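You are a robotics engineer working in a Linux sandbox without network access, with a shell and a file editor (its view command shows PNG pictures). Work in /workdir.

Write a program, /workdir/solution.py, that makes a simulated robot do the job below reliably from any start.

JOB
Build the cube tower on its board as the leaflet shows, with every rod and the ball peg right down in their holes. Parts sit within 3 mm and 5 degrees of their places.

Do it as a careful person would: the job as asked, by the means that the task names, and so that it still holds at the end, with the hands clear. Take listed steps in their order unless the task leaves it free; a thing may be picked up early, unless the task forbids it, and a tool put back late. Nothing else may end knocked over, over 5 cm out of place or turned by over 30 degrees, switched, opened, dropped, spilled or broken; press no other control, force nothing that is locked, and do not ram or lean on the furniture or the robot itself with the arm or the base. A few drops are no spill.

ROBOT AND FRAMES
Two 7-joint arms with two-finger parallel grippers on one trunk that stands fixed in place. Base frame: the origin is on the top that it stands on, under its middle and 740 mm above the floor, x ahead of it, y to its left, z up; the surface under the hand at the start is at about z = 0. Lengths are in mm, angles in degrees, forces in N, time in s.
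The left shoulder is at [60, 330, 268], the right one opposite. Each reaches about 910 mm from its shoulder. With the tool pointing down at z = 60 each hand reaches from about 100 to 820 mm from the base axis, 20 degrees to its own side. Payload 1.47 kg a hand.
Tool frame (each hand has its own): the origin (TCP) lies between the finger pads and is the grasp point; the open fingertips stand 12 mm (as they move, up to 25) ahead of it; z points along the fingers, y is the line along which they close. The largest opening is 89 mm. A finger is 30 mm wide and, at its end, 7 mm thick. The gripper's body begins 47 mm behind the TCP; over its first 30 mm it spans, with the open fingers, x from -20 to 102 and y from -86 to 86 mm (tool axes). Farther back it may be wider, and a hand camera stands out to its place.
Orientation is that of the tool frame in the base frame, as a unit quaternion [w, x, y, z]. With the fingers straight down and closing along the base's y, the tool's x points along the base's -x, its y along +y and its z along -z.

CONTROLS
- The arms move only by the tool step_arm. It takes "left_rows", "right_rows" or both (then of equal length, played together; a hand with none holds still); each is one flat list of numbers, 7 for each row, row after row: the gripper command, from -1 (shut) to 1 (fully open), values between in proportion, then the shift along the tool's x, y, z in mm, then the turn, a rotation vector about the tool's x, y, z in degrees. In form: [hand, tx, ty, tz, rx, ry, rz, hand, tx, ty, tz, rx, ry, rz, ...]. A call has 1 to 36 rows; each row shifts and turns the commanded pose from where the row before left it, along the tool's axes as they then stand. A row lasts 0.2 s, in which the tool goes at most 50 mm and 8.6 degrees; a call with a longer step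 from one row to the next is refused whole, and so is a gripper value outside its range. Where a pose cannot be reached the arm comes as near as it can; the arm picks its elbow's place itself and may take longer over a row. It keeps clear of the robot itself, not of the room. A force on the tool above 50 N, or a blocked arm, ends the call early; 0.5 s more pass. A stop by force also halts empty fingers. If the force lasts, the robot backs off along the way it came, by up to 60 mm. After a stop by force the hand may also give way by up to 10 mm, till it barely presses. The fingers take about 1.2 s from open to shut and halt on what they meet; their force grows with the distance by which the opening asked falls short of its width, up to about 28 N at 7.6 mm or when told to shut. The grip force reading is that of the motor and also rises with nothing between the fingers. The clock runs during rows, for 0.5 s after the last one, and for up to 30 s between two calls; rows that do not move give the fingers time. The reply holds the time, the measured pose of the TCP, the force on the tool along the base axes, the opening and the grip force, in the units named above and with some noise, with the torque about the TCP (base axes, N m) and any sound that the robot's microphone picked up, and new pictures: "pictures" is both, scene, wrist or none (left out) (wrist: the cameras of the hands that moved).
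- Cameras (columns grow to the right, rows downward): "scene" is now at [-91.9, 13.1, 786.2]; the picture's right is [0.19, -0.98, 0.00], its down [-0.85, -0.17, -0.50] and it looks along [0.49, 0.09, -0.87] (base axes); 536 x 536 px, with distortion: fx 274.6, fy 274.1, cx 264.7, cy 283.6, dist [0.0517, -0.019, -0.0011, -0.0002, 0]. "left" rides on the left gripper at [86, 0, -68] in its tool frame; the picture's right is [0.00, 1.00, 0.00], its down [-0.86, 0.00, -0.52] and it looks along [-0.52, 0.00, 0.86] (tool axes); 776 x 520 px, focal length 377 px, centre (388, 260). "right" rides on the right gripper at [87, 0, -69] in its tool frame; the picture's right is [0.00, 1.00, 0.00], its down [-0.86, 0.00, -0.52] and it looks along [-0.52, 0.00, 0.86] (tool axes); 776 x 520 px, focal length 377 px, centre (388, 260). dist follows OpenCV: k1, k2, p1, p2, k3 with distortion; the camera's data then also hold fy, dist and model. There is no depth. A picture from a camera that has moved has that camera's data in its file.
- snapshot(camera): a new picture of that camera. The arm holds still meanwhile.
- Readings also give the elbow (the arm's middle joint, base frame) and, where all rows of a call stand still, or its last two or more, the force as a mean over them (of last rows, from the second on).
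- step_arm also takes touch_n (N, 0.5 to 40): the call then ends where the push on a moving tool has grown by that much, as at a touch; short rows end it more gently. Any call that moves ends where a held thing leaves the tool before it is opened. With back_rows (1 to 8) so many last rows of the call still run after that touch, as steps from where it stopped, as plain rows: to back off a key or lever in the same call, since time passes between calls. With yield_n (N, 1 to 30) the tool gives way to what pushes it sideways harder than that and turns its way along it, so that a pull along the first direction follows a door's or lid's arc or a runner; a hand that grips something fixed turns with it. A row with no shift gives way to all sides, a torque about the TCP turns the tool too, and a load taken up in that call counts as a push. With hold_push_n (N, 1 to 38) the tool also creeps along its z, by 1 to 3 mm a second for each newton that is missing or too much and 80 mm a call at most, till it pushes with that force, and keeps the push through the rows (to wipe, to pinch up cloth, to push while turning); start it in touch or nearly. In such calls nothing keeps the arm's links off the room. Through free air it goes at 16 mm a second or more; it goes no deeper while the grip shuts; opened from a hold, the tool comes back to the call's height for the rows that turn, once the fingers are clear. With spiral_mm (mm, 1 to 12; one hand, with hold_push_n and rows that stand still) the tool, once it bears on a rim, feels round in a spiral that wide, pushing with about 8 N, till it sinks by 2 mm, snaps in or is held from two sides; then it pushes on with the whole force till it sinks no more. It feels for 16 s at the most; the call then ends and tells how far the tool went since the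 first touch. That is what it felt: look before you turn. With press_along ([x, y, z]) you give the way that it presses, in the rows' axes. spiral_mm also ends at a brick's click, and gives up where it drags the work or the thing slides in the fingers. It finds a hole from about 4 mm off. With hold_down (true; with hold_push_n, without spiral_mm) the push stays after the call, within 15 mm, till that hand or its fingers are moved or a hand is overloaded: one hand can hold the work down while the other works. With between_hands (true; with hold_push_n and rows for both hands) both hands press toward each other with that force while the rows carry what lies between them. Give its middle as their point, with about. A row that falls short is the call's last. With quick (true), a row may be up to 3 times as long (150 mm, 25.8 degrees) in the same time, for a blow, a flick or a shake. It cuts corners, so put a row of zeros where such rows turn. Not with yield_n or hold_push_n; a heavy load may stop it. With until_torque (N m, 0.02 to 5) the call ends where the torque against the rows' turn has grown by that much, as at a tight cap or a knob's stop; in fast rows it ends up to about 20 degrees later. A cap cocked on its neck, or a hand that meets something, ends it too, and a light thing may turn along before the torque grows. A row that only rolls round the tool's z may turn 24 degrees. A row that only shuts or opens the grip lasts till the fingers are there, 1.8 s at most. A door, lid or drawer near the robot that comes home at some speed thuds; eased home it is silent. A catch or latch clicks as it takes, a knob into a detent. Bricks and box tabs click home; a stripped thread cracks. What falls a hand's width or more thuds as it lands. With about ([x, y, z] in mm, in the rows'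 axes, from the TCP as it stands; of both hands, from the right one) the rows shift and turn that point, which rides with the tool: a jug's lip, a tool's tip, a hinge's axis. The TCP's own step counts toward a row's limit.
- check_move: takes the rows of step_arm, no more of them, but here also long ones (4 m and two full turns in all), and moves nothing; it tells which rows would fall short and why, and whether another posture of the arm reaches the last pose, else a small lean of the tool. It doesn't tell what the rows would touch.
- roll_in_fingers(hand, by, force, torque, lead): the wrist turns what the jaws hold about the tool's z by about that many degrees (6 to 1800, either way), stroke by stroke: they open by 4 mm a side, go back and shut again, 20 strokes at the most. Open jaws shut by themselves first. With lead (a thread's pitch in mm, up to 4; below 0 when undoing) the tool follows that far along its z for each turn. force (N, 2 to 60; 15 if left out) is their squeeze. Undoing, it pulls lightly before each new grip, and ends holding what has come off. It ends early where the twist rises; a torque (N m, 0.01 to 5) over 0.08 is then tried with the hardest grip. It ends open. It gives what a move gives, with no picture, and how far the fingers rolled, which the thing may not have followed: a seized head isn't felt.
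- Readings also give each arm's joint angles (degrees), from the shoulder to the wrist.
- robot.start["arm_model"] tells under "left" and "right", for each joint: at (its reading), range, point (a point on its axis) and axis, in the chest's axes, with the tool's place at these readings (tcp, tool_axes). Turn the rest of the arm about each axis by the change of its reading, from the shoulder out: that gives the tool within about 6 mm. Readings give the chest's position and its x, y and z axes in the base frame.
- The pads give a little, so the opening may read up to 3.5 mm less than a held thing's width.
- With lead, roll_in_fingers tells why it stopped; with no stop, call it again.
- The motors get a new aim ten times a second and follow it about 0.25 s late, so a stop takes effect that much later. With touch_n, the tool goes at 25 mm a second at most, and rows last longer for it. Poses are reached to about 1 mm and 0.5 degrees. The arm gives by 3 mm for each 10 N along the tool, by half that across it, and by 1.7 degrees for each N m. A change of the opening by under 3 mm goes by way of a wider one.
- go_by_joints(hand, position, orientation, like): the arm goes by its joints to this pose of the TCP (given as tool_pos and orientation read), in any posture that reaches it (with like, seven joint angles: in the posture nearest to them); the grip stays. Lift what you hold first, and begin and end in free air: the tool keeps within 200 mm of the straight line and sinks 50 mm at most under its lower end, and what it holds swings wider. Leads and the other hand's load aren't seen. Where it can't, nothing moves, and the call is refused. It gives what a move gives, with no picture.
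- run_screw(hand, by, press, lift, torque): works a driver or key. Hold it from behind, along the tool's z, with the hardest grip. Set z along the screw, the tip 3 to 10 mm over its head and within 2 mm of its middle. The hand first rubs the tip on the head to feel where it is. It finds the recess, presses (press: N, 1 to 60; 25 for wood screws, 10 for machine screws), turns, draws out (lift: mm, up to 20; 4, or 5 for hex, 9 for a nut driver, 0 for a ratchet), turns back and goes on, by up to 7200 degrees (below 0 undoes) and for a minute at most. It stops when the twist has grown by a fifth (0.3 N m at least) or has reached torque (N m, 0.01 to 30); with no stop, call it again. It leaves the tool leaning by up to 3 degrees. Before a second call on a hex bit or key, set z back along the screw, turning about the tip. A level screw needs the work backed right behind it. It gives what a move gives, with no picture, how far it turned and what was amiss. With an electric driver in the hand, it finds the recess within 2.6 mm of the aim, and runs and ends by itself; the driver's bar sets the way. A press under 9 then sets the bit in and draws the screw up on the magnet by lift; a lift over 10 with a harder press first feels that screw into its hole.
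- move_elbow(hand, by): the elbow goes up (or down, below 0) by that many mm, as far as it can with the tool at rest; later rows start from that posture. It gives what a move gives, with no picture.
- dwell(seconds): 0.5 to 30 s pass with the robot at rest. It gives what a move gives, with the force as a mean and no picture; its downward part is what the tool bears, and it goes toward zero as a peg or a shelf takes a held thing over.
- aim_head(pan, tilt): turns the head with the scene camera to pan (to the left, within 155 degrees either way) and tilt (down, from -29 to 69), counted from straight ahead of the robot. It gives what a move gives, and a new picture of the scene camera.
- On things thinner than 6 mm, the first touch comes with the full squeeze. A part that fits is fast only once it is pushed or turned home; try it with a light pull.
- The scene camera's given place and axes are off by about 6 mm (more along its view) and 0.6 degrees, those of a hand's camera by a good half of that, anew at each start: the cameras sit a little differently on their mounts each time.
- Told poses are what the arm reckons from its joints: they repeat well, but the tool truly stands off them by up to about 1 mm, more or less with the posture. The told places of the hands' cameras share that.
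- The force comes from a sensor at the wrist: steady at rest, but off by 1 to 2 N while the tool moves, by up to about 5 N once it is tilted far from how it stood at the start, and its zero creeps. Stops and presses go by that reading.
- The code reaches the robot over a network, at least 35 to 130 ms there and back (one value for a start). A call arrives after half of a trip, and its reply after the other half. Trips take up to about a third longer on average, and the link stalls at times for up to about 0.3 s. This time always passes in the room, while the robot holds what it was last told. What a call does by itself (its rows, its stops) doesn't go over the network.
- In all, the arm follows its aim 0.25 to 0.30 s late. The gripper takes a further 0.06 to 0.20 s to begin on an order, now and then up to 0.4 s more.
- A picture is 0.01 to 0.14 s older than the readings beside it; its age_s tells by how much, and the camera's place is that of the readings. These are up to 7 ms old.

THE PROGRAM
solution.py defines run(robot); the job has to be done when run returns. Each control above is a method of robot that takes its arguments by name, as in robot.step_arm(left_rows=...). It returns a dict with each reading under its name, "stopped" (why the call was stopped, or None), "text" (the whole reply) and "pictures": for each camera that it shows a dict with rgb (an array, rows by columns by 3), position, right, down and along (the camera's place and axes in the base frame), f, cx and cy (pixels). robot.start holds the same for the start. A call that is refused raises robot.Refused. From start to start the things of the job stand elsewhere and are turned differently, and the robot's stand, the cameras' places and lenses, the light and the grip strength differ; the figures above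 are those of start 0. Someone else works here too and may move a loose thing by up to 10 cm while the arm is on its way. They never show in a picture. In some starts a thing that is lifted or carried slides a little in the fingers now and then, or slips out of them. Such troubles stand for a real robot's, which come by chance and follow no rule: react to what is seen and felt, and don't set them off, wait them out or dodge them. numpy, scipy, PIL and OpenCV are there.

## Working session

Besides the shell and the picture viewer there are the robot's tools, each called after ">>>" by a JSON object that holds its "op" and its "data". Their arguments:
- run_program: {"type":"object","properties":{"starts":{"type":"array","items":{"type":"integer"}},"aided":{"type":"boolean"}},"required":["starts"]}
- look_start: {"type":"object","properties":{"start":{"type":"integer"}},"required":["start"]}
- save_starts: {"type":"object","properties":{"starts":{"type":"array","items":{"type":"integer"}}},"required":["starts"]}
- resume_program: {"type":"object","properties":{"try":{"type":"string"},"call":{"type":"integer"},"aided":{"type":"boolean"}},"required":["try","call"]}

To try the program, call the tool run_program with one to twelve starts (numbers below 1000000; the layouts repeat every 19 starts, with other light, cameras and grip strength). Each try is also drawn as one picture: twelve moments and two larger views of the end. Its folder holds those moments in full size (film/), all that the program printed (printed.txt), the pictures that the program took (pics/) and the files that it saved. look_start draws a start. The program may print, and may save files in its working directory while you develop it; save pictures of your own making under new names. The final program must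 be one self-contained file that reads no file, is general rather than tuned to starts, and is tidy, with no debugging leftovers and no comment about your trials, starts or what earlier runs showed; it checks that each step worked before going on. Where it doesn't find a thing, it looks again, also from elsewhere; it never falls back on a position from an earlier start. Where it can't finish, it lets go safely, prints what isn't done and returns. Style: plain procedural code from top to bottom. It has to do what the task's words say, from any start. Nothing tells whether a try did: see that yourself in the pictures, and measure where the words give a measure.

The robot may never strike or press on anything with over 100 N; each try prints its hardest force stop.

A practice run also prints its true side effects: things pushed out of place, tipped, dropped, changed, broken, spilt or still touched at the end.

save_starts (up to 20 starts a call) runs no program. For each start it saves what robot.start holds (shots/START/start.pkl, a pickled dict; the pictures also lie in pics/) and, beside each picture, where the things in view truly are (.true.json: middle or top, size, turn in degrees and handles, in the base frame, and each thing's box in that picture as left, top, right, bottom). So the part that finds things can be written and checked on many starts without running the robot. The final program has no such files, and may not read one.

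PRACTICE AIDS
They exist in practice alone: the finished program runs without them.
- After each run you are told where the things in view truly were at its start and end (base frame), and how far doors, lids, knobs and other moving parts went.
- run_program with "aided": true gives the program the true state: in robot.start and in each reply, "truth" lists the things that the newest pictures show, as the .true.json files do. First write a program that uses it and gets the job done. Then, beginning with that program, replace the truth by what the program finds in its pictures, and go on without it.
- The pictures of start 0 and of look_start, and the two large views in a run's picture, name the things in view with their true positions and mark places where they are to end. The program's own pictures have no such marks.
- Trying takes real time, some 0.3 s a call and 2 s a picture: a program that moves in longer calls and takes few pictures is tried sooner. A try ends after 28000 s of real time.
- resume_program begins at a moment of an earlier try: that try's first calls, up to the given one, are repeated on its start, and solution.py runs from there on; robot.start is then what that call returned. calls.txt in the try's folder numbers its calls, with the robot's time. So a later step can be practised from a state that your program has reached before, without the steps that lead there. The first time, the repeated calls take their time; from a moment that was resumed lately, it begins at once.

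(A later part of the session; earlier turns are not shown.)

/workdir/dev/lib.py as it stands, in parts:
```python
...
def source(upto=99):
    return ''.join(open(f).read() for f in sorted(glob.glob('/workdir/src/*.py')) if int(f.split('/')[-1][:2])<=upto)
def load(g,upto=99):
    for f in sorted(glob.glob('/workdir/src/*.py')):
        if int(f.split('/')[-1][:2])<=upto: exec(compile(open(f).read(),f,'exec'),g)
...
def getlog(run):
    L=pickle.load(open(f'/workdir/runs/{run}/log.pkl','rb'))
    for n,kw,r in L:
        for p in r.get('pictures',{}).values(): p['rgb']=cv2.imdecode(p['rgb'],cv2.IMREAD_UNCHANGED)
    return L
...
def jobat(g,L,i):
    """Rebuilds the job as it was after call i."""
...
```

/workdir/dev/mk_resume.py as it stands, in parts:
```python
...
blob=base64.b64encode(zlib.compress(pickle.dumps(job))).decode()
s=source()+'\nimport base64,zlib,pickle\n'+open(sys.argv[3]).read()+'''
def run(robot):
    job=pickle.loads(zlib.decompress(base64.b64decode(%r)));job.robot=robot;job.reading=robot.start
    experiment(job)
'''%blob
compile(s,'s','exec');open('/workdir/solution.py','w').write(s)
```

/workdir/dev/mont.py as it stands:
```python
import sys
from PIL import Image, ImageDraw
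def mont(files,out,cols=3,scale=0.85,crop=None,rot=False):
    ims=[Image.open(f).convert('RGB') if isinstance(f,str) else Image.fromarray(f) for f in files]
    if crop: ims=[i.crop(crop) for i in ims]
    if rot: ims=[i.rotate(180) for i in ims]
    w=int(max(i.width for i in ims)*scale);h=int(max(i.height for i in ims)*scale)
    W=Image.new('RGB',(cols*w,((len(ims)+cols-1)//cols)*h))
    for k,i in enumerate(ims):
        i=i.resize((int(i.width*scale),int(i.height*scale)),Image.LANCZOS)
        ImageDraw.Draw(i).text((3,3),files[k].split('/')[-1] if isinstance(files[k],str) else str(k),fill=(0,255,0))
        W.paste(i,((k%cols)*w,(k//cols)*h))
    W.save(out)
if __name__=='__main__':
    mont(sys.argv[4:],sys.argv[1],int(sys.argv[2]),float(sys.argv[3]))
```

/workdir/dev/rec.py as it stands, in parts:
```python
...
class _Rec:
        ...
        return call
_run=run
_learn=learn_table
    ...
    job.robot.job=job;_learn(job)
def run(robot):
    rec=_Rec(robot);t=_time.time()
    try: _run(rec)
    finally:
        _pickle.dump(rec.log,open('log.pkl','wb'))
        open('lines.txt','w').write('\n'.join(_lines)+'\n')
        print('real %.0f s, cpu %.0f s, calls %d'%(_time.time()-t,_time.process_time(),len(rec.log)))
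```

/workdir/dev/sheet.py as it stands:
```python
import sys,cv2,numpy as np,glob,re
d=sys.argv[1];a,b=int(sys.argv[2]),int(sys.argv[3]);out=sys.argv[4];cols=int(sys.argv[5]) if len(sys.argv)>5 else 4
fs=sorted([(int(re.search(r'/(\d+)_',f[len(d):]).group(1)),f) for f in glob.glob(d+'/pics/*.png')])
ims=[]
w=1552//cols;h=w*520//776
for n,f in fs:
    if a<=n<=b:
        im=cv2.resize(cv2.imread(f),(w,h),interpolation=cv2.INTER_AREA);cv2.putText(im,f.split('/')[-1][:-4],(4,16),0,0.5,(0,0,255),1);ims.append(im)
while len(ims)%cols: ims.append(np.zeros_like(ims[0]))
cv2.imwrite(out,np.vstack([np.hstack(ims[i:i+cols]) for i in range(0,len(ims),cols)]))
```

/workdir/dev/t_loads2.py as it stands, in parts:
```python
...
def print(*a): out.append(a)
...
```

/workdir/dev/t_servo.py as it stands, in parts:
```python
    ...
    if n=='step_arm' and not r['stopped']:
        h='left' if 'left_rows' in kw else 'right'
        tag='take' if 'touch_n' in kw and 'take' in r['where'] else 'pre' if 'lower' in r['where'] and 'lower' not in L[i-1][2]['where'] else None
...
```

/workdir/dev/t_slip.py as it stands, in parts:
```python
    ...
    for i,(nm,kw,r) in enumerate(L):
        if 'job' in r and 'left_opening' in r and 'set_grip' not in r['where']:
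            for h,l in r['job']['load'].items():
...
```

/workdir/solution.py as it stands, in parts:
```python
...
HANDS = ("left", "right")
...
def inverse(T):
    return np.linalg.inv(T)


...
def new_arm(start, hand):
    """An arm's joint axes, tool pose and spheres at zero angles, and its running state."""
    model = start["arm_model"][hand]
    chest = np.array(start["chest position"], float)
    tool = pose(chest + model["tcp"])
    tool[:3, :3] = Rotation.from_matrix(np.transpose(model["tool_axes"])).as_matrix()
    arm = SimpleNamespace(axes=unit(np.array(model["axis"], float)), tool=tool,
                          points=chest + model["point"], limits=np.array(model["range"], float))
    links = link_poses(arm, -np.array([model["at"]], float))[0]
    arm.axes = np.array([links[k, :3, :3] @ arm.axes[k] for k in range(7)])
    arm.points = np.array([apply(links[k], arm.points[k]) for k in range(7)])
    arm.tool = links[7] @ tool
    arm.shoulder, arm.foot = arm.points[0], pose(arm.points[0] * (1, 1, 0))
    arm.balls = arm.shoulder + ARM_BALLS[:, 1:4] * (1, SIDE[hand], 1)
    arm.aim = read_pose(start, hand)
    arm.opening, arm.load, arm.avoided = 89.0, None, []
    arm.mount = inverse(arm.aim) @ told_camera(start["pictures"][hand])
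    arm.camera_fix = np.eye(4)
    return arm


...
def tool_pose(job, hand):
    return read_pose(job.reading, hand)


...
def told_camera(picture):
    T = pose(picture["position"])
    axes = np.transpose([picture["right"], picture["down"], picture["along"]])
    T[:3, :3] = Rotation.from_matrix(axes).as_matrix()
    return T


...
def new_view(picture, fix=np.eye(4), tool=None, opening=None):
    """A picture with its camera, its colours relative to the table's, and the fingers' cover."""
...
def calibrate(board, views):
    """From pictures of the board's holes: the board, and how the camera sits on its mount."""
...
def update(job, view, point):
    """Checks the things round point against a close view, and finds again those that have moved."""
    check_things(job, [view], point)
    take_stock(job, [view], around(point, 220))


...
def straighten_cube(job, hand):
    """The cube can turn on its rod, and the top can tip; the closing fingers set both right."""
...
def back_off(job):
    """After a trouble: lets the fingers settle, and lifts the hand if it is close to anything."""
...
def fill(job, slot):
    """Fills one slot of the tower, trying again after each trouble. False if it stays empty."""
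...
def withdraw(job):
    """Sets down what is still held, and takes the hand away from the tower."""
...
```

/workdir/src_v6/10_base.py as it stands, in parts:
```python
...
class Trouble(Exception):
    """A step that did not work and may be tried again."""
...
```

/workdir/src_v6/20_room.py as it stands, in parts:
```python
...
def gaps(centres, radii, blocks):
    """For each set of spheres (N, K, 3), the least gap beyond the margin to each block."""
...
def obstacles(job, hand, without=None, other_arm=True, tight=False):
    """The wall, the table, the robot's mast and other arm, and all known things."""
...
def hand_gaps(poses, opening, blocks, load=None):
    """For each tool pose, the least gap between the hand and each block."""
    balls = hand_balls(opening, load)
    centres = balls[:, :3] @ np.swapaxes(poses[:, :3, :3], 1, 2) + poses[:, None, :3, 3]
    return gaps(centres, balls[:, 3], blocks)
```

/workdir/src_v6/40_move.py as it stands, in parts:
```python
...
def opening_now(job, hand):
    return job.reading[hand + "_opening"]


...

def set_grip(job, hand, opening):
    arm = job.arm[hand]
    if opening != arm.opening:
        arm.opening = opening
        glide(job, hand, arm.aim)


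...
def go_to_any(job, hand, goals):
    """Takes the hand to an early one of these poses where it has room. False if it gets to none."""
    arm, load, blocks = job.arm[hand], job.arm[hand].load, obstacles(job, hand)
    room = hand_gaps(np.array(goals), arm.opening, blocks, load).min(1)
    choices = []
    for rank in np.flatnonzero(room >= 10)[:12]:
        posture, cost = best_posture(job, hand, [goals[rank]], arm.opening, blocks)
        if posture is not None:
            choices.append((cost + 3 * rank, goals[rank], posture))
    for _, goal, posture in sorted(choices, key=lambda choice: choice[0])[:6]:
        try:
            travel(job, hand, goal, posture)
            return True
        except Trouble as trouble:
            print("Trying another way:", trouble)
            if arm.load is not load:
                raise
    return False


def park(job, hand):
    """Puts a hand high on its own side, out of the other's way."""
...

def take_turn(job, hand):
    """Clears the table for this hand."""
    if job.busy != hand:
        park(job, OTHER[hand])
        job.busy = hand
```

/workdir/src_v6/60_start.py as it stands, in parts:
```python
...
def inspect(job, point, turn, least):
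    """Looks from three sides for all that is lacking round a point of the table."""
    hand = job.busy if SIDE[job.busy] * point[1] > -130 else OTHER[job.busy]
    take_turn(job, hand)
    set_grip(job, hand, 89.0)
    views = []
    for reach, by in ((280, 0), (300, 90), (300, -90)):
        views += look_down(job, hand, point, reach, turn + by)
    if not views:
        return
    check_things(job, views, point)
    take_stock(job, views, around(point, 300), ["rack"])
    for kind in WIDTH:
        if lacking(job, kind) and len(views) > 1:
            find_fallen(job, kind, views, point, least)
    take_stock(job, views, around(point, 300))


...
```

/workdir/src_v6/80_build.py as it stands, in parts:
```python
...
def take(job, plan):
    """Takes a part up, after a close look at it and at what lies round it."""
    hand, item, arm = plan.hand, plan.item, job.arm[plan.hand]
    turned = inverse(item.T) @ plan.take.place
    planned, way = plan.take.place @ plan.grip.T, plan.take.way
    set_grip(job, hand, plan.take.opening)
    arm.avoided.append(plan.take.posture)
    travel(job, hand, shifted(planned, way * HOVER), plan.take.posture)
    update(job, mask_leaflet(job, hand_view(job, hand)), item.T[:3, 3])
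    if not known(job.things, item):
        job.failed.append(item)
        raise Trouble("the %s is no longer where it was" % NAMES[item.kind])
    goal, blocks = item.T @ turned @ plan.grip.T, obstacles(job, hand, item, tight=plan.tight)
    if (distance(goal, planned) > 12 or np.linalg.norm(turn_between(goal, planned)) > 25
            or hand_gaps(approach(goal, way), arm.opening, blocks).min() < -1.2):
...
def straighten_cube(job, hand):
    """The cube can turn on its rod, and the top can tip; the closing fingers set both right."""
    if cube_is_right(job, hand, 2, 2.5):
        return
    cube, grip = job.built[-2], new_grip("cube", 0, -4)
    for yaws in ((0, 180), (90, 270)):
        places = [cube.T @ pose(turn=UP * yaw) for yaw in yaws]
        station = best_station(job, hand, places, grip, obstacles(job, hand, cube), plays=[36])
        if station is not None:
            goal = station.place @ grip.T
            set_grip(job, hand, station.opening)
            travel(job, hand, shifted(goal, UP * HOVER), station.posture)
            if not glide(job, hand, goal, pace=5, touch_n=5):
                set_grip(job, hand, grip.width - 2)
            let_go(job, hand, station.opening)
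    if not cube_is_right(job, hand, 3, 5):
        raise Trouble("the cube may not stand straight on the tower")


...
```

```bash
cd /workdir; cat dev/lib.py; cat src/50_view.py | sed -n 1,107p; for d in runs/*; do n=${d##*start}; if [ -f $d/log.pkl ] && [ $((n % 19)) -eq 9 ]; then echo $d; fi; done; grep -n "def calibrate" -A32 src/*.py
```

```text
import glob,pickle,json,sys,numpy as np,cv2
sys.path.insert(0,'/workdir/dev')
from mont import mont
def source(upto=99):
    return ''.join(open(f).read() for f in sorted(glob.glob('/workdir/src/*.py')) if int(f.split('/')[-1][:2])<=upto)
def load(g,upto=99):
    for f in sorted(glob.glob('/workdir/src/*.py')):
        if int(f.split('/')[-1][:2])<=upto: exec(compile(open(f).read(),f,'exec'),g)
def shot(i): return pickle.load(open(f'/workdir/shots/{i}/start.pkl','rb'))
def truth(i):
    return json.load(open(f'/workdir/shots/{i}/pics/000_scene.true.json'))['things']
def getlog(run):
    L=pickle.load(open(f'/workdir/runs/{run}/log.pkl','rb'))
    for n,kw,r in L:
        for p in r.get('pictures',{}).values(): p['rgb']=cv2.imdecode(p['rgb'],cv2.IMREAD_UNCHANGED)
    return L
def getviews(run): return pickle.load(open(f'/workdir/runs/{run}/views.pkl','rb'))
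import os
def surveys(): return sorted([d for d in os.listdir('/workdir/runs') if os.path.exists(f'/workdir/runs/{d}/views.pkl') and d!='005_start1'],key=lambda d:int(d.split('start')[1])%19)
def startno(run): return int(run.split('start')[1])
def draw(g,view,items,scale=1,col=(0,255,0)):
    im=view.raw['rgb'].copy();im[view.clear<0.5]=im[view.clear<0.5]*0.6+np.array([0,0,80])
    im=cv2.resize(im,None,fx=scale,fy=scale,interpolation=cv2.INTER_CUBIC)
    for it in items:
        if it.kind=='leaflet': continue
        P=g['apply'](it.T,g['outline'](it.kind,g['apply'](g['inverse'](it.T),view.T[:3,3]))[0])
        P=P[~g['hidden'](P,view.T[:3,3],g['blocks_of'](it),-1.6)]
        for p in (g['project'](view,P)+.5)*scale-.5:
            if abs(p).max()<5000: cv2.circle(im,tuple(np.int32(p*4)),3,col,-1,shift=2)
    return im
def alltruth(run):
    i=startno(run)%19;out=[]
    for f in glob.glob(f'/workdir/shots/{i}/pics/*.true.json'):
        for t in json.load(open(f))['things']:
            if not any(t['name']==o['name'] and t['centre']==o['centre'] for o in out): out.append(t)
    return out
KN={'tower board':'board','rod rack':'rack','red three-cube link':'red','brown two-cube link':'brown','brown cube':'cube','yellow ball peg':'peg','silver rod':'rod'}
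def jobat(g,L,i):
    """Rebuilds the job as it was after call i."""
    from types import SimpleNamespace as NS
    st=L[i][2]['job'];rd=[r for n,kw,r in L[:i+1] if 'left_tool_pos' in r][-1]
    job=NS(robot=None,reading=rd,things=[g['thing'](k,T.copy()) for k,T in st['things']],built=[g['thing'](k,T.copy()) for k,T in st['built']],unseen=[],failed=[],lost_at=None,given_up=0,busy=st.get('busy'),wall=st['wall'],arm={h:g['new_arm'](L[0][2],h) for h in g['HANDS']})
    job.board=[t for t in job.things if t.kind=='board'][0]
    for h,a in job.arm.items():
        a.camera_fix=st['fix'][h];a.aim=g['read_pose'](rd,h);a.opening=st['opening'][h] if 'opening' in st else rd[h+'_opening']
        a.load=st['load'][h] and g['thing'](*st['load'][h])
    racks=[t for t in job.things if t.kind=='rack']
    for t in job.things:
        if t.kind=='rod' and racks and abs(t.T[2,2])>.9 and abs(t.T[2,3]-32)<3:
            t.rack=min(racks,key=lambda r:g['distance'](r.T,t.T));t.hole=int(np.linalg.norm(g['apply'](t.rack.T,g['RACK_HOLES'])-t.T[:3,3],axis=1).argmin())
    job.slots=g['slots_of'](job)[len(job.built):]
    return job
def viewat(g,L,i,hand=None):
    rd=[r for n,kw,r in L[:i+1] if 'left_tool_pos' in r][-1];r=L[i][2]
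    hand=hand or list(r['pictures'])[0]
    return g['new_view'](r['pictures'][hand],r['job']['fix'][hand],g['read_pose'](rd,hand),rd[hand+'_opening'])
# ---------------------------------------------------------------- pictures

def told_camera(picture):
    T = pose(picture["position"])
    axes = np.transpose([picture["right"], picture["down"], picture["along"]])
    T[:3, :3] = Rotation.from_matrix(axes).as_matrix()
    return T


def table_colour(rgb):
    """The colour of the table, as the common tone of the light, nearly grey pixels."""
    logs = np.log(rgb[::4, ::4].reshape(-1, 3) + 6.0)
    grey = logs[(np.abs(logs[:, 0] - logs[:, 1]) < 0.25) & (logs[:, 1] - logs[:, 2] < 0.3)]
    grey = grey if len(grey) > 100 else logs
    return np.exp(np.median(grey[grey[:, 1] >= np.percentile(grey[:, 1], 40)], 0))


def new_view(picture, fix=np.eye(4), tool=None, opening=None):
    """A picture with its camera, its colours relative to the table's, and the fingers' cover."""
    rgb = cv2.GaussianBlur(picture["rgb"].astype(np.float32), (0, 0), 0.6)
    view = SimpleNamespace(
        told=told_camera(picture), tool=tool,
        rgb=((rgb + 6) / table_colour(rgb)).astype(np.float32),
        focal=np.array([picture["f"], picture.get("fy", picture["f"])]),
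        centre=np.array([picture["cx"], picture["cy"]]) - 0.5, lens=picture.get("dist"))
    view.T = view.told @ fix
    view.raw, view.opening = picture, opening  # dbg
    view.clear = np.ones(rgb.shape[:2], np.float32)
    if tool is not None:
        for fingers in finger_balls(opening).reshape(-1, 2, 4).transpose(1, 0, 2):
            levels = np.unique(fingers[:, 2])
            for low, high in zip(levels, levels[1:]):
                balls = fingers[(fingers[:, 2] >= low) & (fingers[:, 2] <= high)]
                corners = balls[:, None, :3] + balls[:, None, 3:] * CORNERS
                cover(view.clear, project(view, apply(tool, corners.reshape(-1, 3))), 0)
    return view


def cover(mask, pixels, value):
    """Paints the convex hull of these pixels."""
    hull = cv2.convexHull(np.clip(pixels, -4000, 4000).astype(np.float32))
    cv2.fillConvexPoly(mask, np.int32(hull * 8), value, shift=3)


def project(view, points):
    local = (np.asarray(points, float) - view.T[:3, 3]) @ view.T[:3, :3]
    flat = local[..., :2] / np.maximum(local[..., 2:], 1.0)
    if view.lens is not None:
        k1, k2, p1, p2, k3 = view.lens
        x, y = flat[..., 0], flat[..., 1]
        r = np.minimum(x * x + y * y, 2.5)
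        gain = 1 + r * (k1 + r * (k2 + r * k3))
        flat = np.stack([x * gain + 2 * p1 * x * y + p2 * (r + 2 * x * x),
                         y * gain + 2 * p2 * x * y + p1 * (r + 2 * y * y)], -1)
    return flat * view.focal + view.centre


def sample(image, pixels, outside=0.0):
    """The image's values at these pixels (any shape by 2)."""
    flat = np.asarray(pixels, np.float32).reshape(-1, 2)
    padded = np.zeros((len(flat) // 1024 + 1, 1024, 2), np.float32)
    padded.reshape(-1, 2)[:len(flat)] = np.clip(flat, -9999, 9999)
    values = cv2.remap(image, padded, None, cv2.INTER_LINEAR, borderValue=[outside] * 3)
    depth = image.shape[2:]
    return values.reshape(-1, *depth)[:len(flat)].reshape(pixels.shape[:-1] + depth)


def plane_grid(xs, ys, height):
    return np.stack(np.meshgrid(xs, ys, [height], indexing="ij"), -1)[:, :, 0]


def above(values, level, width):
    """A soft test: 0 well below level, 1 well above."""
    return np.clip((values - level) / width + 0.5, 0, 1)


def looks(view, name):
    """How much each pixel looks like wood, red, brown, yellow, a hole or a line: from 0 to 1."""
    if not hasattr(view, "looks"):
        logs = np.log(cv2.GaussianBlur(view.rgb, (0, 0), 0.7))
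        warm, golden, light = logs[..., 0] - logs[..., 1], logs[..., 1] - logs[..., 2], logs[..., 1]
        red = above(warm - 0.5 * golden, 0.33, 0.1) * above(warm, 1.3 * golden, 0.1)
        dark = above(-light, 0.75, 0.2)
        brown = dark * above(warm, 0.08, 0.06) * above(warm, golden - 0.05, 0.06)
        wood = above(golden, 0.14, 0.08) * above(golden, warm, 0.1) * above(0.75, golden, 0.1)
        groove = cv2.morphologyEx(view.rgb.mean(2), cv2.MORPH_BLACKHAT, np.ones((5, 5)))
        view.looks = {
            "wood": wood, "yellow": above(golden, 0.75, 0.15) * above(light, -1.3, 0.2),
            "red": red, "brown": brown * (1 - red), "hole": above(-light, 1.0, 0.5),
            "line": above(cv2.dilate(groove, np.ones((3, 3))), 0.06, 0.08)}
    return view.looks[{"cube": "brown", "peg": "yellow"}.get(name, name)]


def hand_view(job, hand):
    """The newest picture of a hand's camera; takes one unless the last move brought it."""
    arm = job.arm[hand]
    reply = job.reading if hand in job.reading["pictures"] else job.robot.snapshot(camera=hand)
    return new_view(reply["pictures"][hand], arm.camera_fix, tool_pose(job, hand),
                    opening_now(job, hand))


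def viewpoint(job, hand, point, reach, yaw, lean):
    """The tool pose that has point at this distance, in the free upper part of the picture."""
    T = pointing_down((0, 0, 0), yaw, lean)
    return shifted(T, np.asarray(point) - apply(T @ job.arm[hand].mount, (0, -0.2 * reach, reach)))


runs/006_start28
runs/009_start47
runs/014_start123
runs/018_start142
src/55_match.py:63:def calibrate(board, views):
src/55_match.py-64-    """From pictures of the board's holes: the board, and how the camera sits on its mount."""
src/55_match.py-65-    holes = BOARD_HOLES + (0, 0, 9)
src/55_match.py-66-    layers = [("hole", copies(3 * ring(8), holes), 1), ("hole", copies(9 * ring(12), holes), -1)]
src/55_match.py-67-    yaws = heading(board.T[:3, 0]) + np.arange(-8, 8.1, 1)
src/55_match.py-68-    sightings = []
src/55_match.py-69-    for view in views:
src/55_match.py-70-        view.T = view.told
src/55_match.py-71-        for _, T in peaks(match([view], around(board.T[:2, 3], 40), 1, yaws, layers), 0.4, most=1):
src/55_match.py-72-            seen = refine(thing("board", shifted(T, UP * 10)), [view], [3, 3, 3, 1, 1, 1], 3)
src/55_match.py-73-            if seen.support > 0.6:
src/55_match.py-74-                sightings.append(seek_edges(view, seen, 1.0))
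src/55_match.py-75-                start = shifted(T, UP * 10)
src/55_match.py-76-    if len(sightings) < 3:
src/55_match.py-77-        return None, None
src/55_match.py-78-
src/55_match.py-79-    def parts(values):
src/55_match.py-80-        return (pose(3.5 * values[:3], 0.4 * values[3:6]),
src/55_match.py-81-                start @ pose((*values[6:8], 0), UP * values[8]))
src/55_match.py-82-
src/55_match.py-83-    def residuals(values, scale):
src/55_match.py-84-        fix, T = parts(values)
src/55_match.py-85-        for edges in sightings:
src/55_match.py-86-            edges.view.T = edges.view.told @ fix
src/55_match.py-87-        off = np.concatenate([misses(edges, T) for edges in sightings])
src/55_match.py-88-        return np.r_[4 * values[:6], forgiving(off, scale)]
src/55_match.py-89-
src/55_match.py-90-    values = np.zeros(9)
src/55_match.py-91-    for scale in (6.0, 1.0):
src/55_match.py-92-        values = least_squares(residuals, values, args=(scale,), method="lm").x
src/55_match.py-93-    residuals(values, 1.0)
src/55_match.py-94-    fix, T = parts(values)
src/55_match.py-95-    print("   calibration", [np.median(np.abs(misses(e, T))).round(2) for e in sightings])  # dbg
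```

```bash
cd /workdir/runs/026_start161; python3 - <<'E'
import cv2,numpy as np
a=[cv2.imread('pics/%s_right.png'%n) for n in ('406','425')]
cv2.imwrite('/workdir/v/a.png',np.hstack(a))
E
cat pics/425_right.json
```

```text
{"position": [337.7, -221.2, 188.3], "right": [0.9369, -0.3203, 0.1407], "down": [-0.2182, -0.8495, -0.4803], "along": [0.2734, 0.4193, -0.8658], "f": 377.3, "cx": 388.0, "cy": 260.0, "age_s": 0.052}
```

View /workdir/v/a.png

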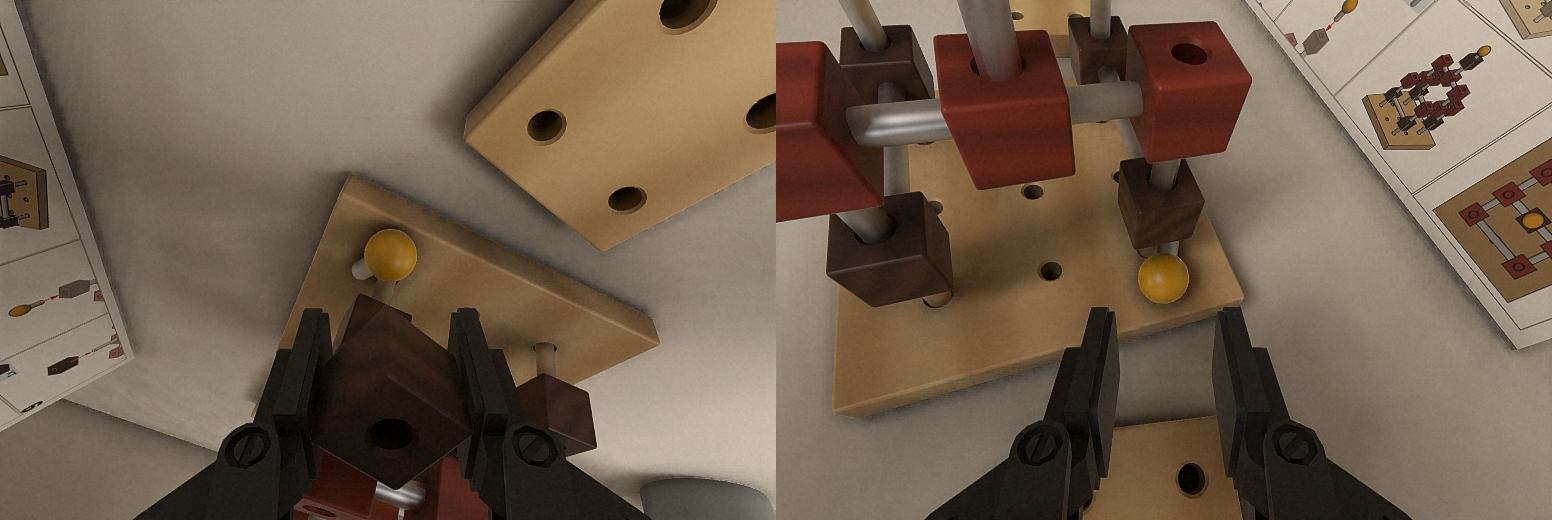

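```bash
cd /workdir; python3 - <<'E'
import re
def sub(f,a,b):
    s=open(f).read();assert s.count(a)==1,(f,a,s.count(a));open(f,'w').write(s.replace(a,b))
sub('src/20_room.py','''    return gaps(centres, balls[:, 3], blocks)
''','''    return gaps(centres, balls[:, 3], blocks)


def sweep_gaps(poses, blocks, openings=(0.0, 89.0)):
    """For each tool pose, the least gap of an empty hand while it goes between two openings."""
    return np.min([hand_gaps(poses, one, blocks).min(1) for one in np.linspace(*openings, 7)], 0)
''')
sub('src/40_move.py','''    room = hand_gaps(np.array(goals), arm.opening, blocks, load).min(1)
    choices = []
''','''    goals, choices = np.array(goals), []
    room = (sweep_gaps(goals, blocks) if load is None
            else hand_gaps(goals, arm.opening, blocks, load).min(1))
''')
sub('src/40_move.py','''def take_turn(job, hand):''','''def shape_hand(job, hand, opening):
    """Sets the empty fingers to this opening; elsewhere, if they would meet something here."""
    arm, before = job.arm[hand], job.arm[hand].opening
    if opening == before:
        return
    if sweep_gaps(arm.aim[None], obstacles(job, hand), (before, opening))[0] < 0:
        park(job, hand)
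    set_grip(job, hand, opening)
    if abs(opening_now(job, hand) - opening) > 3:
        set_grip(job, hand, before)
        park(job, hand)
        raise Trouble("the empty fingers met something")


def take_turn(job, hand):''')
sub('src/60_start.py','set_grip(job, hand, 89.0)','shape_hand(job, hand, 89.0)')
sub('src/80_build.py','''    set_grip(job, hand, plan.take.opening)
    arm.avoided''','''    shape_hand(job, hand, plan.take.opening)
    arm.avoided''')
sub('src/80_build.py','set_grip(job, hand, station.opening)','shape_hand(job, hand, station.opening)')
E
cd dev; cat > t_shape.py <<'E'
from lib import *
load(globals())
err=[];gp=[]
for run in sorted(os.listdir('/workdir/runs')):
    if not run[:3] in ('015','018','020') or not os.path.exists(f'/workdir/runs/{run}/log.pkl'): continue
    L=pickle.load(open(f'/workdir/runs/{run}/log.pkl','rb'))
    for i,(n,kw,r) in enumerate(L):
        w=r.get('where',[])
        if 'set_grip' in w and w[w.index('set_grip')-1] in('take','inspect') and 'job' in r and 'left_opening' in r:
            h='left' if 'left_rows' in kw else 'right'
            o=r['job']['opening'][h];b=L[i-1][2]['job']['opening'][h]
            if o==0 or b==0: continue
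            job=jobat(globals(),L,i)
            err.append(r[h+'_opening']-o)
            gp.append((sweep_gaps(job.arm[h].aim[None],obstacles(job,h),(b,o))[0],run,i))
print(len(err),np.percentile(err,[0,1,50,99,100]));print(sorted(gp)[:8])
E
python3 t_shape.py
```

```text
177 [-0.9 -0.8 -0.3  0.5  0.5]
[(np.float64(-1.6400042009447358), '015_start127', 410), (np.float64(23.482625936177854), '015_start126', 294), (np.float64(23.724518421142548), '018_start136', 328), (np.float64(23.809588125127398), '020_start155', 328), (np.float64(23.934790603574257), '018_start135', 343), (np.float64(24.062387715747924), '018_start143', 319), (np.float64(24.26916512957284), '018_start142', 320), (np.float64(24.43313812472496), '015_start127', 270)]
```

```bash
cd /workdir/dev; cat > mk_resume2.py <<'E'
"""python3 mk_resume2.py RUN REF EXP NBUILT: job state from a logged run REF of the same layout, cameras from RUN's pictures."""
from lib import *
import base64,zlib,re
load(globals())
run,ref,exp,nb=sys.argv[1:5];nb=int(nb)
L=getlog(ref)
i=max(k for k,(n,kw,r) in enumerate(L) if 'job' in r and len(r['job']['built'])==nb)
job=jobat(globals(),L,i);job.reading=None
def pic(f):
    p=json.load(open(f[:-4]+'.json'));p['rgb']=cv2.imread(f)[...,::-1].copy();return p
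fs=sorted(glob.glob(f'/workdir/runs/{run}/pics/0[0-3]?_*.png'))
for h in HANDS:
    own=[f for f in fs if f.endswith(h+'.png') and '/000_' not in f][:4]
    views=[]
    for f in own:
        p=pic(f);views.append(new_view(p,np.eye(4),told_camera(p)@inverse(job.arm[h].mount),89.))
    b,fix=calibrate(job.board,views);print(own,b.T[:3,3],job.board.T[:3,3],fix[:3,3])
    job.arm[h].camera_fix=fix;job.arm[h].load=None
fixes={h:job.arm[h].camera_fix for h in HANDS};job.arm=None
blob=base64.b64encode(zlib.compress(pickle.dumps((job,fixes)))).decode()
s=source()+'\nimport base64,zlib,pickle\n'+open('rec.py').read().split('_run=run')[0]+open(exp).read()+'''
def run(robot):
    job,fixes=pickle.loads(zlib.decompress(base64.b64decode(%r)));rec=_Rec(robot);job.robot=rec;job.reading=robot.start
    job.arm=pickle.loads(zlib.decompress(base64.b64decode(%r)))
    for h,a in job.arm.items(): a.camera_fix=fixes[h];a.aim=tool_pose(job,h);a.load=None;a.opening=opening_now(job,h)
    rec.job=job;rec.log[0][2].update(pickle.loads(zlib.decompress(base64.b64decode(%r))))
    try: experiment(job)
    finally:
        _pickle.dump(rec.log,open('log.pkl','wb'));open('lines.txt','w').write('\\n'.join(_lines)+'\\n')
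'''
st=L[0][2]
arms={h:new_arm(st,h) for h in HANDS}
extra={k:st[k] for k in ('arm_model','chest position')}
pk=lambda o:base64.b64encode(zlib.compress(pickle.dumps(o))).decode()
s=s.replace('%r','@@@') if False else s
head,tail=s.rsplit('def run(robot):',1)
s=head+'def run(robot):'+tail%(blob,pk(arms),pk(extra))
compile(s,'s','exec');open('/workdir/solution.py','w').write(s)
print([ (t.kind,t.T[:3,3].round()) for t in job.things])
E
cat > exp12.py <<'E'
def experiment(job):
    hand='right';job.busy=hand
    job.things=[t for t in job.things if t.kind!='peg']
    job.lost_at=job.arm[hand].aim[:3,3]
    print(job.lost_at,job.arm[hand].opening)
    back_off(job)
    ok=fill(job,job.slots[0]);print(ok)
    if ok: straighten_cube(job,job.busy)
    withdraw(job)
E
python3 mk_resume2.py 026_start161 018_start142 exp12.py 17; python3 - <<'E'
import pickle,numpy as np
a=pickle.load(open('/workdir/runs/018_start142/log.pkl','rb'))[0][2];b=pickle.load(open('/workdir/runs/014_start123/log.pkl','rb'))[0][2]
print(a['chest position'],b['chest position'],a['arm_model']['right']['point'][0],b['arm_model']['right']['point'][0])
E
```

```text
   calibration [np.float64(0.29), np.float64(0.45), np.float64(0.46), np.float64(0.49)]
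['/workdir/runs/026_start161/pics/004_left.png', '/workdir/runs/026_start161/pics/006_left.png', '/workdir/runs/026_start161/pics/009_left.png', '/workdir/runs/026_start161/pics/011_left.png'] [336.07731608 -80.38825845  10.        ] [334.97669337 -80.37812018  10.        ] [-6.53990869 -2.8848873  -3.54625067]
   calibration [np.float64(0.23), np.float64(0.34), np.float64(0.2), np.float64(0.27)]
['/workdir/runs/026_start161/pics/028_right.png', '/workdir/runs/026_start161/pics/030_right.png', '/workdir/runs/026_start161/pics/033_right.png', '/workdir/runs/026_start161/pics/035_right.png'] [334.93613175 -79.93130644  10.        ] [334.97669337 -80.37812018  10.        ] [-0.74710711 -1.19231238 -1.06132918]
[('board', array([335., -80.,  10.])), ('leaflet', array([570., -27.,   0.])), ('rack', array([376., 123.,  10.])), ('rack', array([ 340., -273.,   10.]))]
[-0.0, -0.0, 267.9] [-0.0, 0.1, 268.1] [60.0, -330.0, 0.0] [60.0, -330.0, 0.0]
```

>>> {"op": "resume_program", "data": {"try": "026_start161", "call": 349}}

```text
start 161: the program ran to its end; ended at 684 s after 87 calls; force stops 0; side effects: none; picture: runs/027_start161/film.png
truly, at the start (base frame, mm): silver rod middle [360.0, 172.0, 32.0], turned -96.0 degrees; silver rod middle [356.0, 128.0, 32.0], turned -96.0 degrees; silver rod middle [351.0, 84.0, 32.0], turned -96.0 degrees; silver rod middle [404.0, 167.0, 32.0], turned -96.0 degrees; brown two-cube link middle [263.0, 312.0, 14.0], turned 147.0 degrees; brown two-cube link middle [527.0, 282.0, 14.0], turned 173.0 degrees; silver rod middle [399.0, 123.0, 32.0], turned -96.0 degrees; silver rod middle [394.0, 80.0, 32.0], turned -96.0 degrees; silver rod middle [327.0, -226.0, 32.0], turned -102.0 degrees; silver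 rod middle [318.0, -269.0, 32.0], turned -102.0 degrees; red three-cube link middle [116.0, -152.0, 14.0], turned 69.0 degrees; red three-cube link middle [513.0, -286.0, 14.0], turned 70.0 degrees; silver rod middle [309.0, -312.0, 32.0], turned -102.0 degrees; silver rod middle [370.0, -235.0, 32.0], turned -102.0 degrees; red three-cube link middle [506.0, -20.0, 14.0], turned 75.0 degrees; silver rod middle [361.0, -278.0, 32.0], turned -102.0 degrees
truly, at the end (base frame, mm): silver rod middle [336.0, -80.0, 195.0], turned -120.0 degrees; silver rod middle [285.0, -130.0, 87.0], turned -120.0 degrees; silver rod middle [285.0, -130.0, 33.0], turned -120.0 degrees; silver rod middle [336.0, -130.0, 141.0], turned -140.0 degrees; brown two-cube link middle [285.0, -80.0, 60.0], turned 90.0 degrees; brown two-cube link middle [385.0, -80.0, 60.0], turned 90.0 degrees; silver rod middle [285.0, -30.0, 87.0], turned -120.0 degrees; silver rod middle [285.0, -30.0, 33.0], turned -120.0 degrees; red three-cube link middle [336.0, -80.0, 168.0], turned 90.0 degrees; red three-cube link middle [335.0, -130.0, 114.0], turned 0.0 degrees; red three-cube link middle [335.0, -30.0, 114.0], turned 0.0 degrees; brown cube middle [336.0, -80.0, 222.0], turned 0.0 degrees; yellow ball peg middle [337.0, -80.0, 245.0], turned 163.0 degrees; rod rack middle [377.0, 126.0, 10.0], turned -96.0 degrees; rod rack middle [339.0, -274.0, 10.0], turned -102.0 degrees
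[336.  -79.8 297.6] 0.0
Trying again: the ball peg has to be gripped another way
Trying again: the ball peg has slid in the fingers
Trying again: the ball peg has slid in the fingers
Trying again: the ball peg has to be gripped another way
True
```

```bash
cd /workdir/runs/027_start161; cat lines.txt; python3 /workdir/dev/sheet.py . 0 2000 /workdir/v/a.png 5; ls pics | grep png | tr '\n' ' '
```

```text
[336.  -79.8 297.6] 0.0
  fallen peg [ 392.9 -158.6   32. ] 76 False 0.92
peg right 41 [ 392.9 -158.6   32. ] 516.7 320
   load [ 1.6 -0.4 -1. ] [ 0. -0.  0.] 1.0 5
   shaft [4.3 0.2 5.3] 24 26 22 26
Trying again: the ball peg has to be gripped another way
  fallen peg [ 475.3 -359.2   12. ] 76 False 0.8
peg right 75 [ 475.3 -359.2   12. ] 571.9 22
   load [ 1.4 -0.5 -0.6] [ 0. -0. -0.] 1.0 5
   shaft [ -2.1  -4.5 -15.7] 7 14 6 8
   load [ 0.3 -0.1  0.6] [-0.  0. -0.] 1.0 5
   shaft [-17.4  -5.8   0.1] 16 22 7 7
Trying again: the ball peg has slid in the fingers
   load [ 0.4 -0.1  0. ] [0. 0. 0.] 1.0 5
   shaft [-17.7  15.4  -0.1] 12 20 3 20
Trying again: the ball peg has slid in the fingers
Trying again: the ball peg has to be gripped another way
  fallen peg [ 475.9 -360.7   12. ] 76 False 0.87
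peg right 75 [ 475.9 -360.7   12. ] 636.9 18
   load [ 0.9  0.6 -0.6] [-0. -0. -0.] 1.0 5
   shaft [ 0.4  1.3 -1.4] 8 8 8 8
   load [0.3 0.1 0.1] [-0.  0. -0.] 1.0 5
   shaft [-41.6  10.   -0. ] 17 28 7 7
   seat [0.6 0.9] 0.98 1.0
      -1.6
   load [-0.2  0.   0.2] [-0.  0. -0.] 0.89 5
   shaft [-11.9 -20.3  -0.1] 5 7 0 0
   sits [ 1.1 -0.2 -1.4] 0.2
   built [ 2.   0.4 -0.6] [ 0. -0. -0.] 1.0 1.0
True
   board [0.2 0.3] 0.5
   tower 0.7021212577819824 [335.5 -80.1  11.1] -0.07638421168049622 0.8711484593837535 1.0
   cube [1.  0.5] -0.2 1.0
398_right.png 400_right.png 402_right.png 407_right.png 413_right.png 422_right.png 424_right.png 426_right.png 429_right.png 436_right.png 440_right.png 443_right.png 455_right.png 457_right.png 459_right.png 462_right.png 469_right.png 471_right.png 474_right.png 477_right.png 478_right.png 480_right.png 482_right.png 484_right.png 
```

View /workdir/v/a.png

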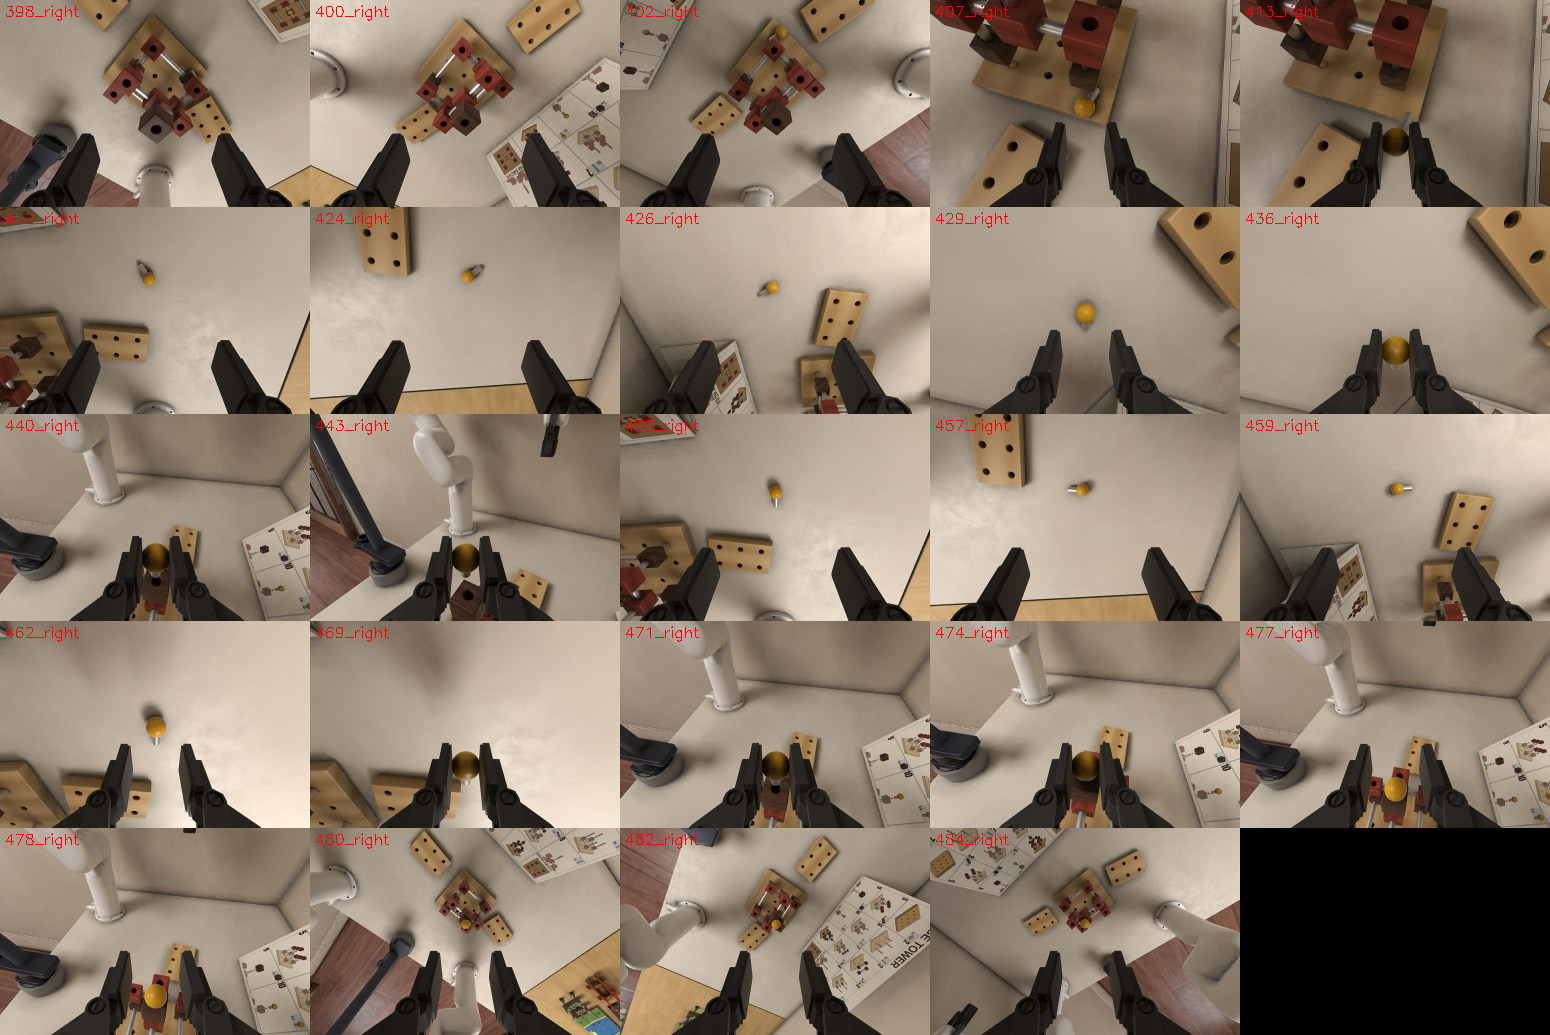

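```bash
cd /workdir/runs/027_start161; python3 - <<'E'
import cv2,numpy as np
a=[cv2.resize(cv2.imread('pics/%s_right.png'%n)[290:490,318:458],None,fx=2.2,fy=2.2,interpolation=cv2.INTER_CUBIC) for n in ('436','440','443','469','471')]
cv2.imwrite('/workdir/v/a.png',np.hstack(a))
E
cat /workdir/dev/t_peg4.py; cat /workdir/src/52_edges.py
```

```text
from lib import *
load(globals())
import builtins
from multiprocessing import Pool
from types import SimpleNamespace as NS
D=pickle.load(open('pegs.pkl','rb'))
buf=[];print=lambda *a:buf.append(' '.join(str(x) for x in a).strip())
def one(k):
    cv2.setNumThreads(1);o=D[k];buf.clear()
    v=new_view(o['pic'],o['fix'],o['tool'],o['opening'])
    ld=thing('peg',o['load'].copy(),direct=True)
    job=NS(arm={'h':NS(load=ld)},built=[thing(*b) for b in o['built']],board=[thing(*b) for b in o['things'] if b[0]=='board'][0])
    check_load(job,'h',v);m=inverse(o['load'])@ld.T
    sup=float(buf[0].split()[-2])
    return k,o['run'],o['where'],np.linalg.norm(m[:3,3]).round(1),angle_between(m[:3,2],UP).round(1),ld.direct,sup
with Pool(2) as p: R=p.map(one,[k for k,o in enumerate(D) if o['where']!='look'])
for r in R:
    if r[3]>1.5 or r[4]>0.1 or not r[5] or r[6]<.85: builtins.print(*r)
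builtins.print(len(R))
# ---------------------------------------------------------------- fitting shapes to edges

def tube_edges(start, end, radius, eye, spacing=3.0):
    """The two outlines of a round bar, as points and directions."""
    start, end = np.array(start, float), np.array(end, float)
    points = np.linspace(start, end, max(2, int(np.linalg.norm(end - start) / spacing) + 1))
    along = np.tile(unit(end - start), (len(points), 1))
    out = radius * unit(np.cross(along, eye - points))
    return [(points + out, along), (points - out, along)]


def round_edge(middle, axis, radius, count=16):
    first = unit(np.cross(axis, (0.6, 0.7, 0.2)))
    out = ring(count)[:, :2] @ [first, np.cross(axis, first)]
    return [(middle + radius * out, np.cross(axis, out))]


def far_rim(end, eye):
    """The half that shows of the rim at the far end of a rod along z."""
    [(points, along)] = round_edge(end - CHAMFER * unit(end), UP, ROD_RADIUS - 0.3)
    shown = (points * (1, 1, 0)) @ (eye - end) > 0
    return [(points[shown], along[shown])]


def ball_edges(eye):
    share = BALL_RADIUS / np.linalg.norm(eye)
    return round_edge(eye * share ** 2, unit(eye), BALL_RADIUS * np.sqrt(1 - share ** 2), 36)


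def shaft_edges(eye):
    """What shows of the peg's shaft beside its ball."""
    sides, edges = tube_edges(-13 * UP, UP * (2 - PEG_REACH), ROD_RADIUS, eye, 1.5), []
    for points, along in sides + far_rim(-UP * PEG_REACH, eye):
        beside = np.linalg.norm(np.cross(points, unit(eye - points)), axis=1) > BALL_RADIUS + 1
        edges.append((points[beside], along[beside]))
    return edges


def box_edges(middle, half, eye, rounding=1.0, spacing=4.0):
    """The edges of a box with rounded corners that face the eye."""
    edges, axes, half = [], np.eye(3), np.array(half, float)
    for k, a, b in product(range(3), (-1, 1), (-1, 1)):
        faces = a * axes[k - 1], b * axes[k - 2]
        corner = middle + (faces[0] + faces[1]) * (half - rounding)
        shown = [face @ (eye - corner) > rounding for face in faces]
        if any(shown):
            ends = corner + np.outer((-1, 1), axes[k]) * (half[k] - 3)
            sides = tube_edges(*ends, rounding, eye, spacing)
            points, along = max(sides, key=lambda side: (side[0][0] - ends[0]) @ sum(faces))
            if all(shown):
                points = np.linspace(*ends, len(points)) + 0.7 * rounding * sum(faces)
            edges.append((points, along))
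    return edges


def hole_edges(mouths, eye):
    """The rims of holes, whose mouths lie on faces toward +z or -z, where they face the eye."""
    edges = []
    for mouth in mouths:
        axis = UP * np.sign(mouth[2])
        if unit(eye - mouth) @ axis > 0.45:
            edges += round_edge(mouth - CHAMFER * axis, axis, HOLE_RADIUS)
    return edges


def outline(kind, eye):
    """The edges of a thing that face the eye, all in the thing's own frame."""
    if kind in CUBES:
        places = np.outer(CUBES[kind], (1, 0, 0))
        edges = hole_edges(copies(places, np.outer((-1, 1), UP * CUBE_HALF)), eye)
        for place in places:
            edges += box_edges(place, [CUBE_HALF] * 3, eye)
        for first, second in zip(places, places[1:]):
            edges += tube_edges(first + (17, 0, 0), second - (17, 0, 0), ROD_RADIUS, eye)
    elif kind == "rod":
        end, close = UP * np.sign(eye[2]) * ROD_HALF, np.linalg.norm(eye) < 190
        rim = ROD_RADIUS - (CHAMFER if close else CHAMFER / 2)  # from afar, the chamfer blurs
        edges = tube_edges(*np.outer((-1, 1), UP * (ROD_HALF - 2)), ROD_RADIUS, eye, 4 + 3 * close)
        edges += round_edge(end, UP, rim, 28) + far_rim(-end, eye)
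    elif kind in ("peg", "ball", "shaft"):
        edges = ball_edges(eye) * (kind != "shaft") + shaft_edges(eye) * (kind != "ball")
    elif kind == "board":
        edges = hole_edges(BOARD_HOLES, eye) + box_edges(np.zeros(3), BOARD_HALF, eye, spacing=12)
    else:
        edges = box_edges(np.zeros(3), RACK_HALF, eye)
    return [np.vstack(column) for column in zip(*edges)]


def hidden(points, eye, blocks, margin=0.8):
    """Which points lie behind one of these blocks."""
    behind = np.zeros(len(points), bool)
    for T, half, rounding, _ in blocks:
        start, way = (points - T[:3, 3]) @ T[:3, :3], (eye - points) @ T[:3, :3] + 1e-9
        size = np.maximum(half + rounding + margin, 0)
        cuts = np.array([(-size - start) / way, (size - start) / way])
        behind |= np.maximum(cuts.min(0).max(1), 0) < np.minimum(cuts.max(0).min(1), 1)
    return behind


def seek_edges(view, item, reach, blocks=()):
    """For the visible outline of a thing, the strongest edge within reach (mm) across it."""
    eye = view.T[:3, 3]
    points, along = outline(item.kind, apply(inverse(item.T), eye))
    places = apply(item.T, points)
    own = blocks_of(item) if item.kind in CUBES else []
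    free = ~(hidden(places, eye, own, -1.6) | hidden(places, eye, blocks))
    pixels = project(view, places)
    shown = free & (sample(view.clear, pixels) > 0.99)
    points, pixels = points[shown], pixels[shown]
    tangents = unit(project(view, apply(item.T, points + along[shown])) - pixels)
    normals = tangents[:, ::-1] * (1, -1)
    scale = view.focal[0] / max(distance(view.T, item.T), 60)
    width = max(reach * scale, 2.0)
    across = np.arange(-int(2 * width) - 3, int(2 * width) + 4) / 2
    grid = (pixels[:, None, None] + normals[:, None, None] * across[:, None, None]
            + tangents[:, None, None] * np.array([-1, 0, 1])[:, None])
    colours = sample(view.rgb, grid, outside=np.nan).mean(2) @ CONTRAST
    steps = np.nan_to_num(np.linalg.norm(colours[:, 4:] - colours[:, :-4], axis=2))
    steps *= sample(view.clear, grid[:, 2:-2, 1]) > 0.5
    before, here, after = steps[:, :-2], steps[:, 1:-1], steps[:, 2:]
    worth = np.sqrt(here) * (here >= before) * (here > after) / (1 + (across[3:-3] / width) ** 2)
    best = np.arange(len(points)), worth.argmax(1)
    curve = np.minimum(before[best] - 2 * here[best] + after[best], -1e-6)
    offset = across[3:-3][best[1]] + np.clip((before[best] - after[best]) / curve / 4, -0.3, 0.3)
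    found = (worth[best] > 0) & (here[best] > 0.035)
    return SimpleNamespace(
        view=view, points=points[found], normals=normals[found], scale=scale, shown=len(points),
        pixels=(pixels + normals * offset[:, None])[found], share=shown.sum() / max(free.sum(), 1))


def misses(edges, T):
    """How many pixels each found edge lies off the outline of the thing at T."""
    return ((project(edges.view, apply(T, edges.points)) - edges.pixels) * edges.normals).sum(1)


def forgiving(values, scale):
    """Residuals whose squares grow only slowly beyond scale."""
    return np.sign(values) * np.sqrt(np.log1p((values / scale) ** 2))


def refine(item, views, spread, reach=5.0, blocks=(), axes=np.eye(4)):
    """A thing moved onto its edges; spread (3 shifts, 3 turns, along axes) is how far off it is.

    The result also tells the share of its outline that is in view, how many points of that fit
    (fitting), and what part of all those in view they are (support).
    """
    frame = placed(axes, item.T[:3, 3])
    start, spread, change = inverse(frame) @ item.T, np.array(spread, float), np.zeros(6)

    def moved(values):
        return frame @ pose(*np.reshape(values * spread, (2, 3))) @ start

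    item = thing(item.kind, item.T)
    for width in (reach, reach / 2, reach / 3, 1.0, 0.8):
        found = [seek_edges(view, item, width, blocks) for view in views]

        def residuals(values):
            return np.concatenate([values] + [forgiving(misses(edges, moved(values)),
                                                        max(0.6, width * edges.scale / 3))
                                              for edges in found])

        change = least_squares(residuals, change, method="lm", xtol=1e-3, ftol=1e-3).x
        item.T = moved(change)
    item.fitting = sum((np.abs(misses(edges, item.T)) < max(0.8, 0.45 * edges.scale)).sum()
                       for edges in found)
    item.shown = sum(edges.shown for edges in found)
    item.support = item.fitting / max(item.shown, 12)
    item.share = max(edges.share for edges in found)
    return item
```

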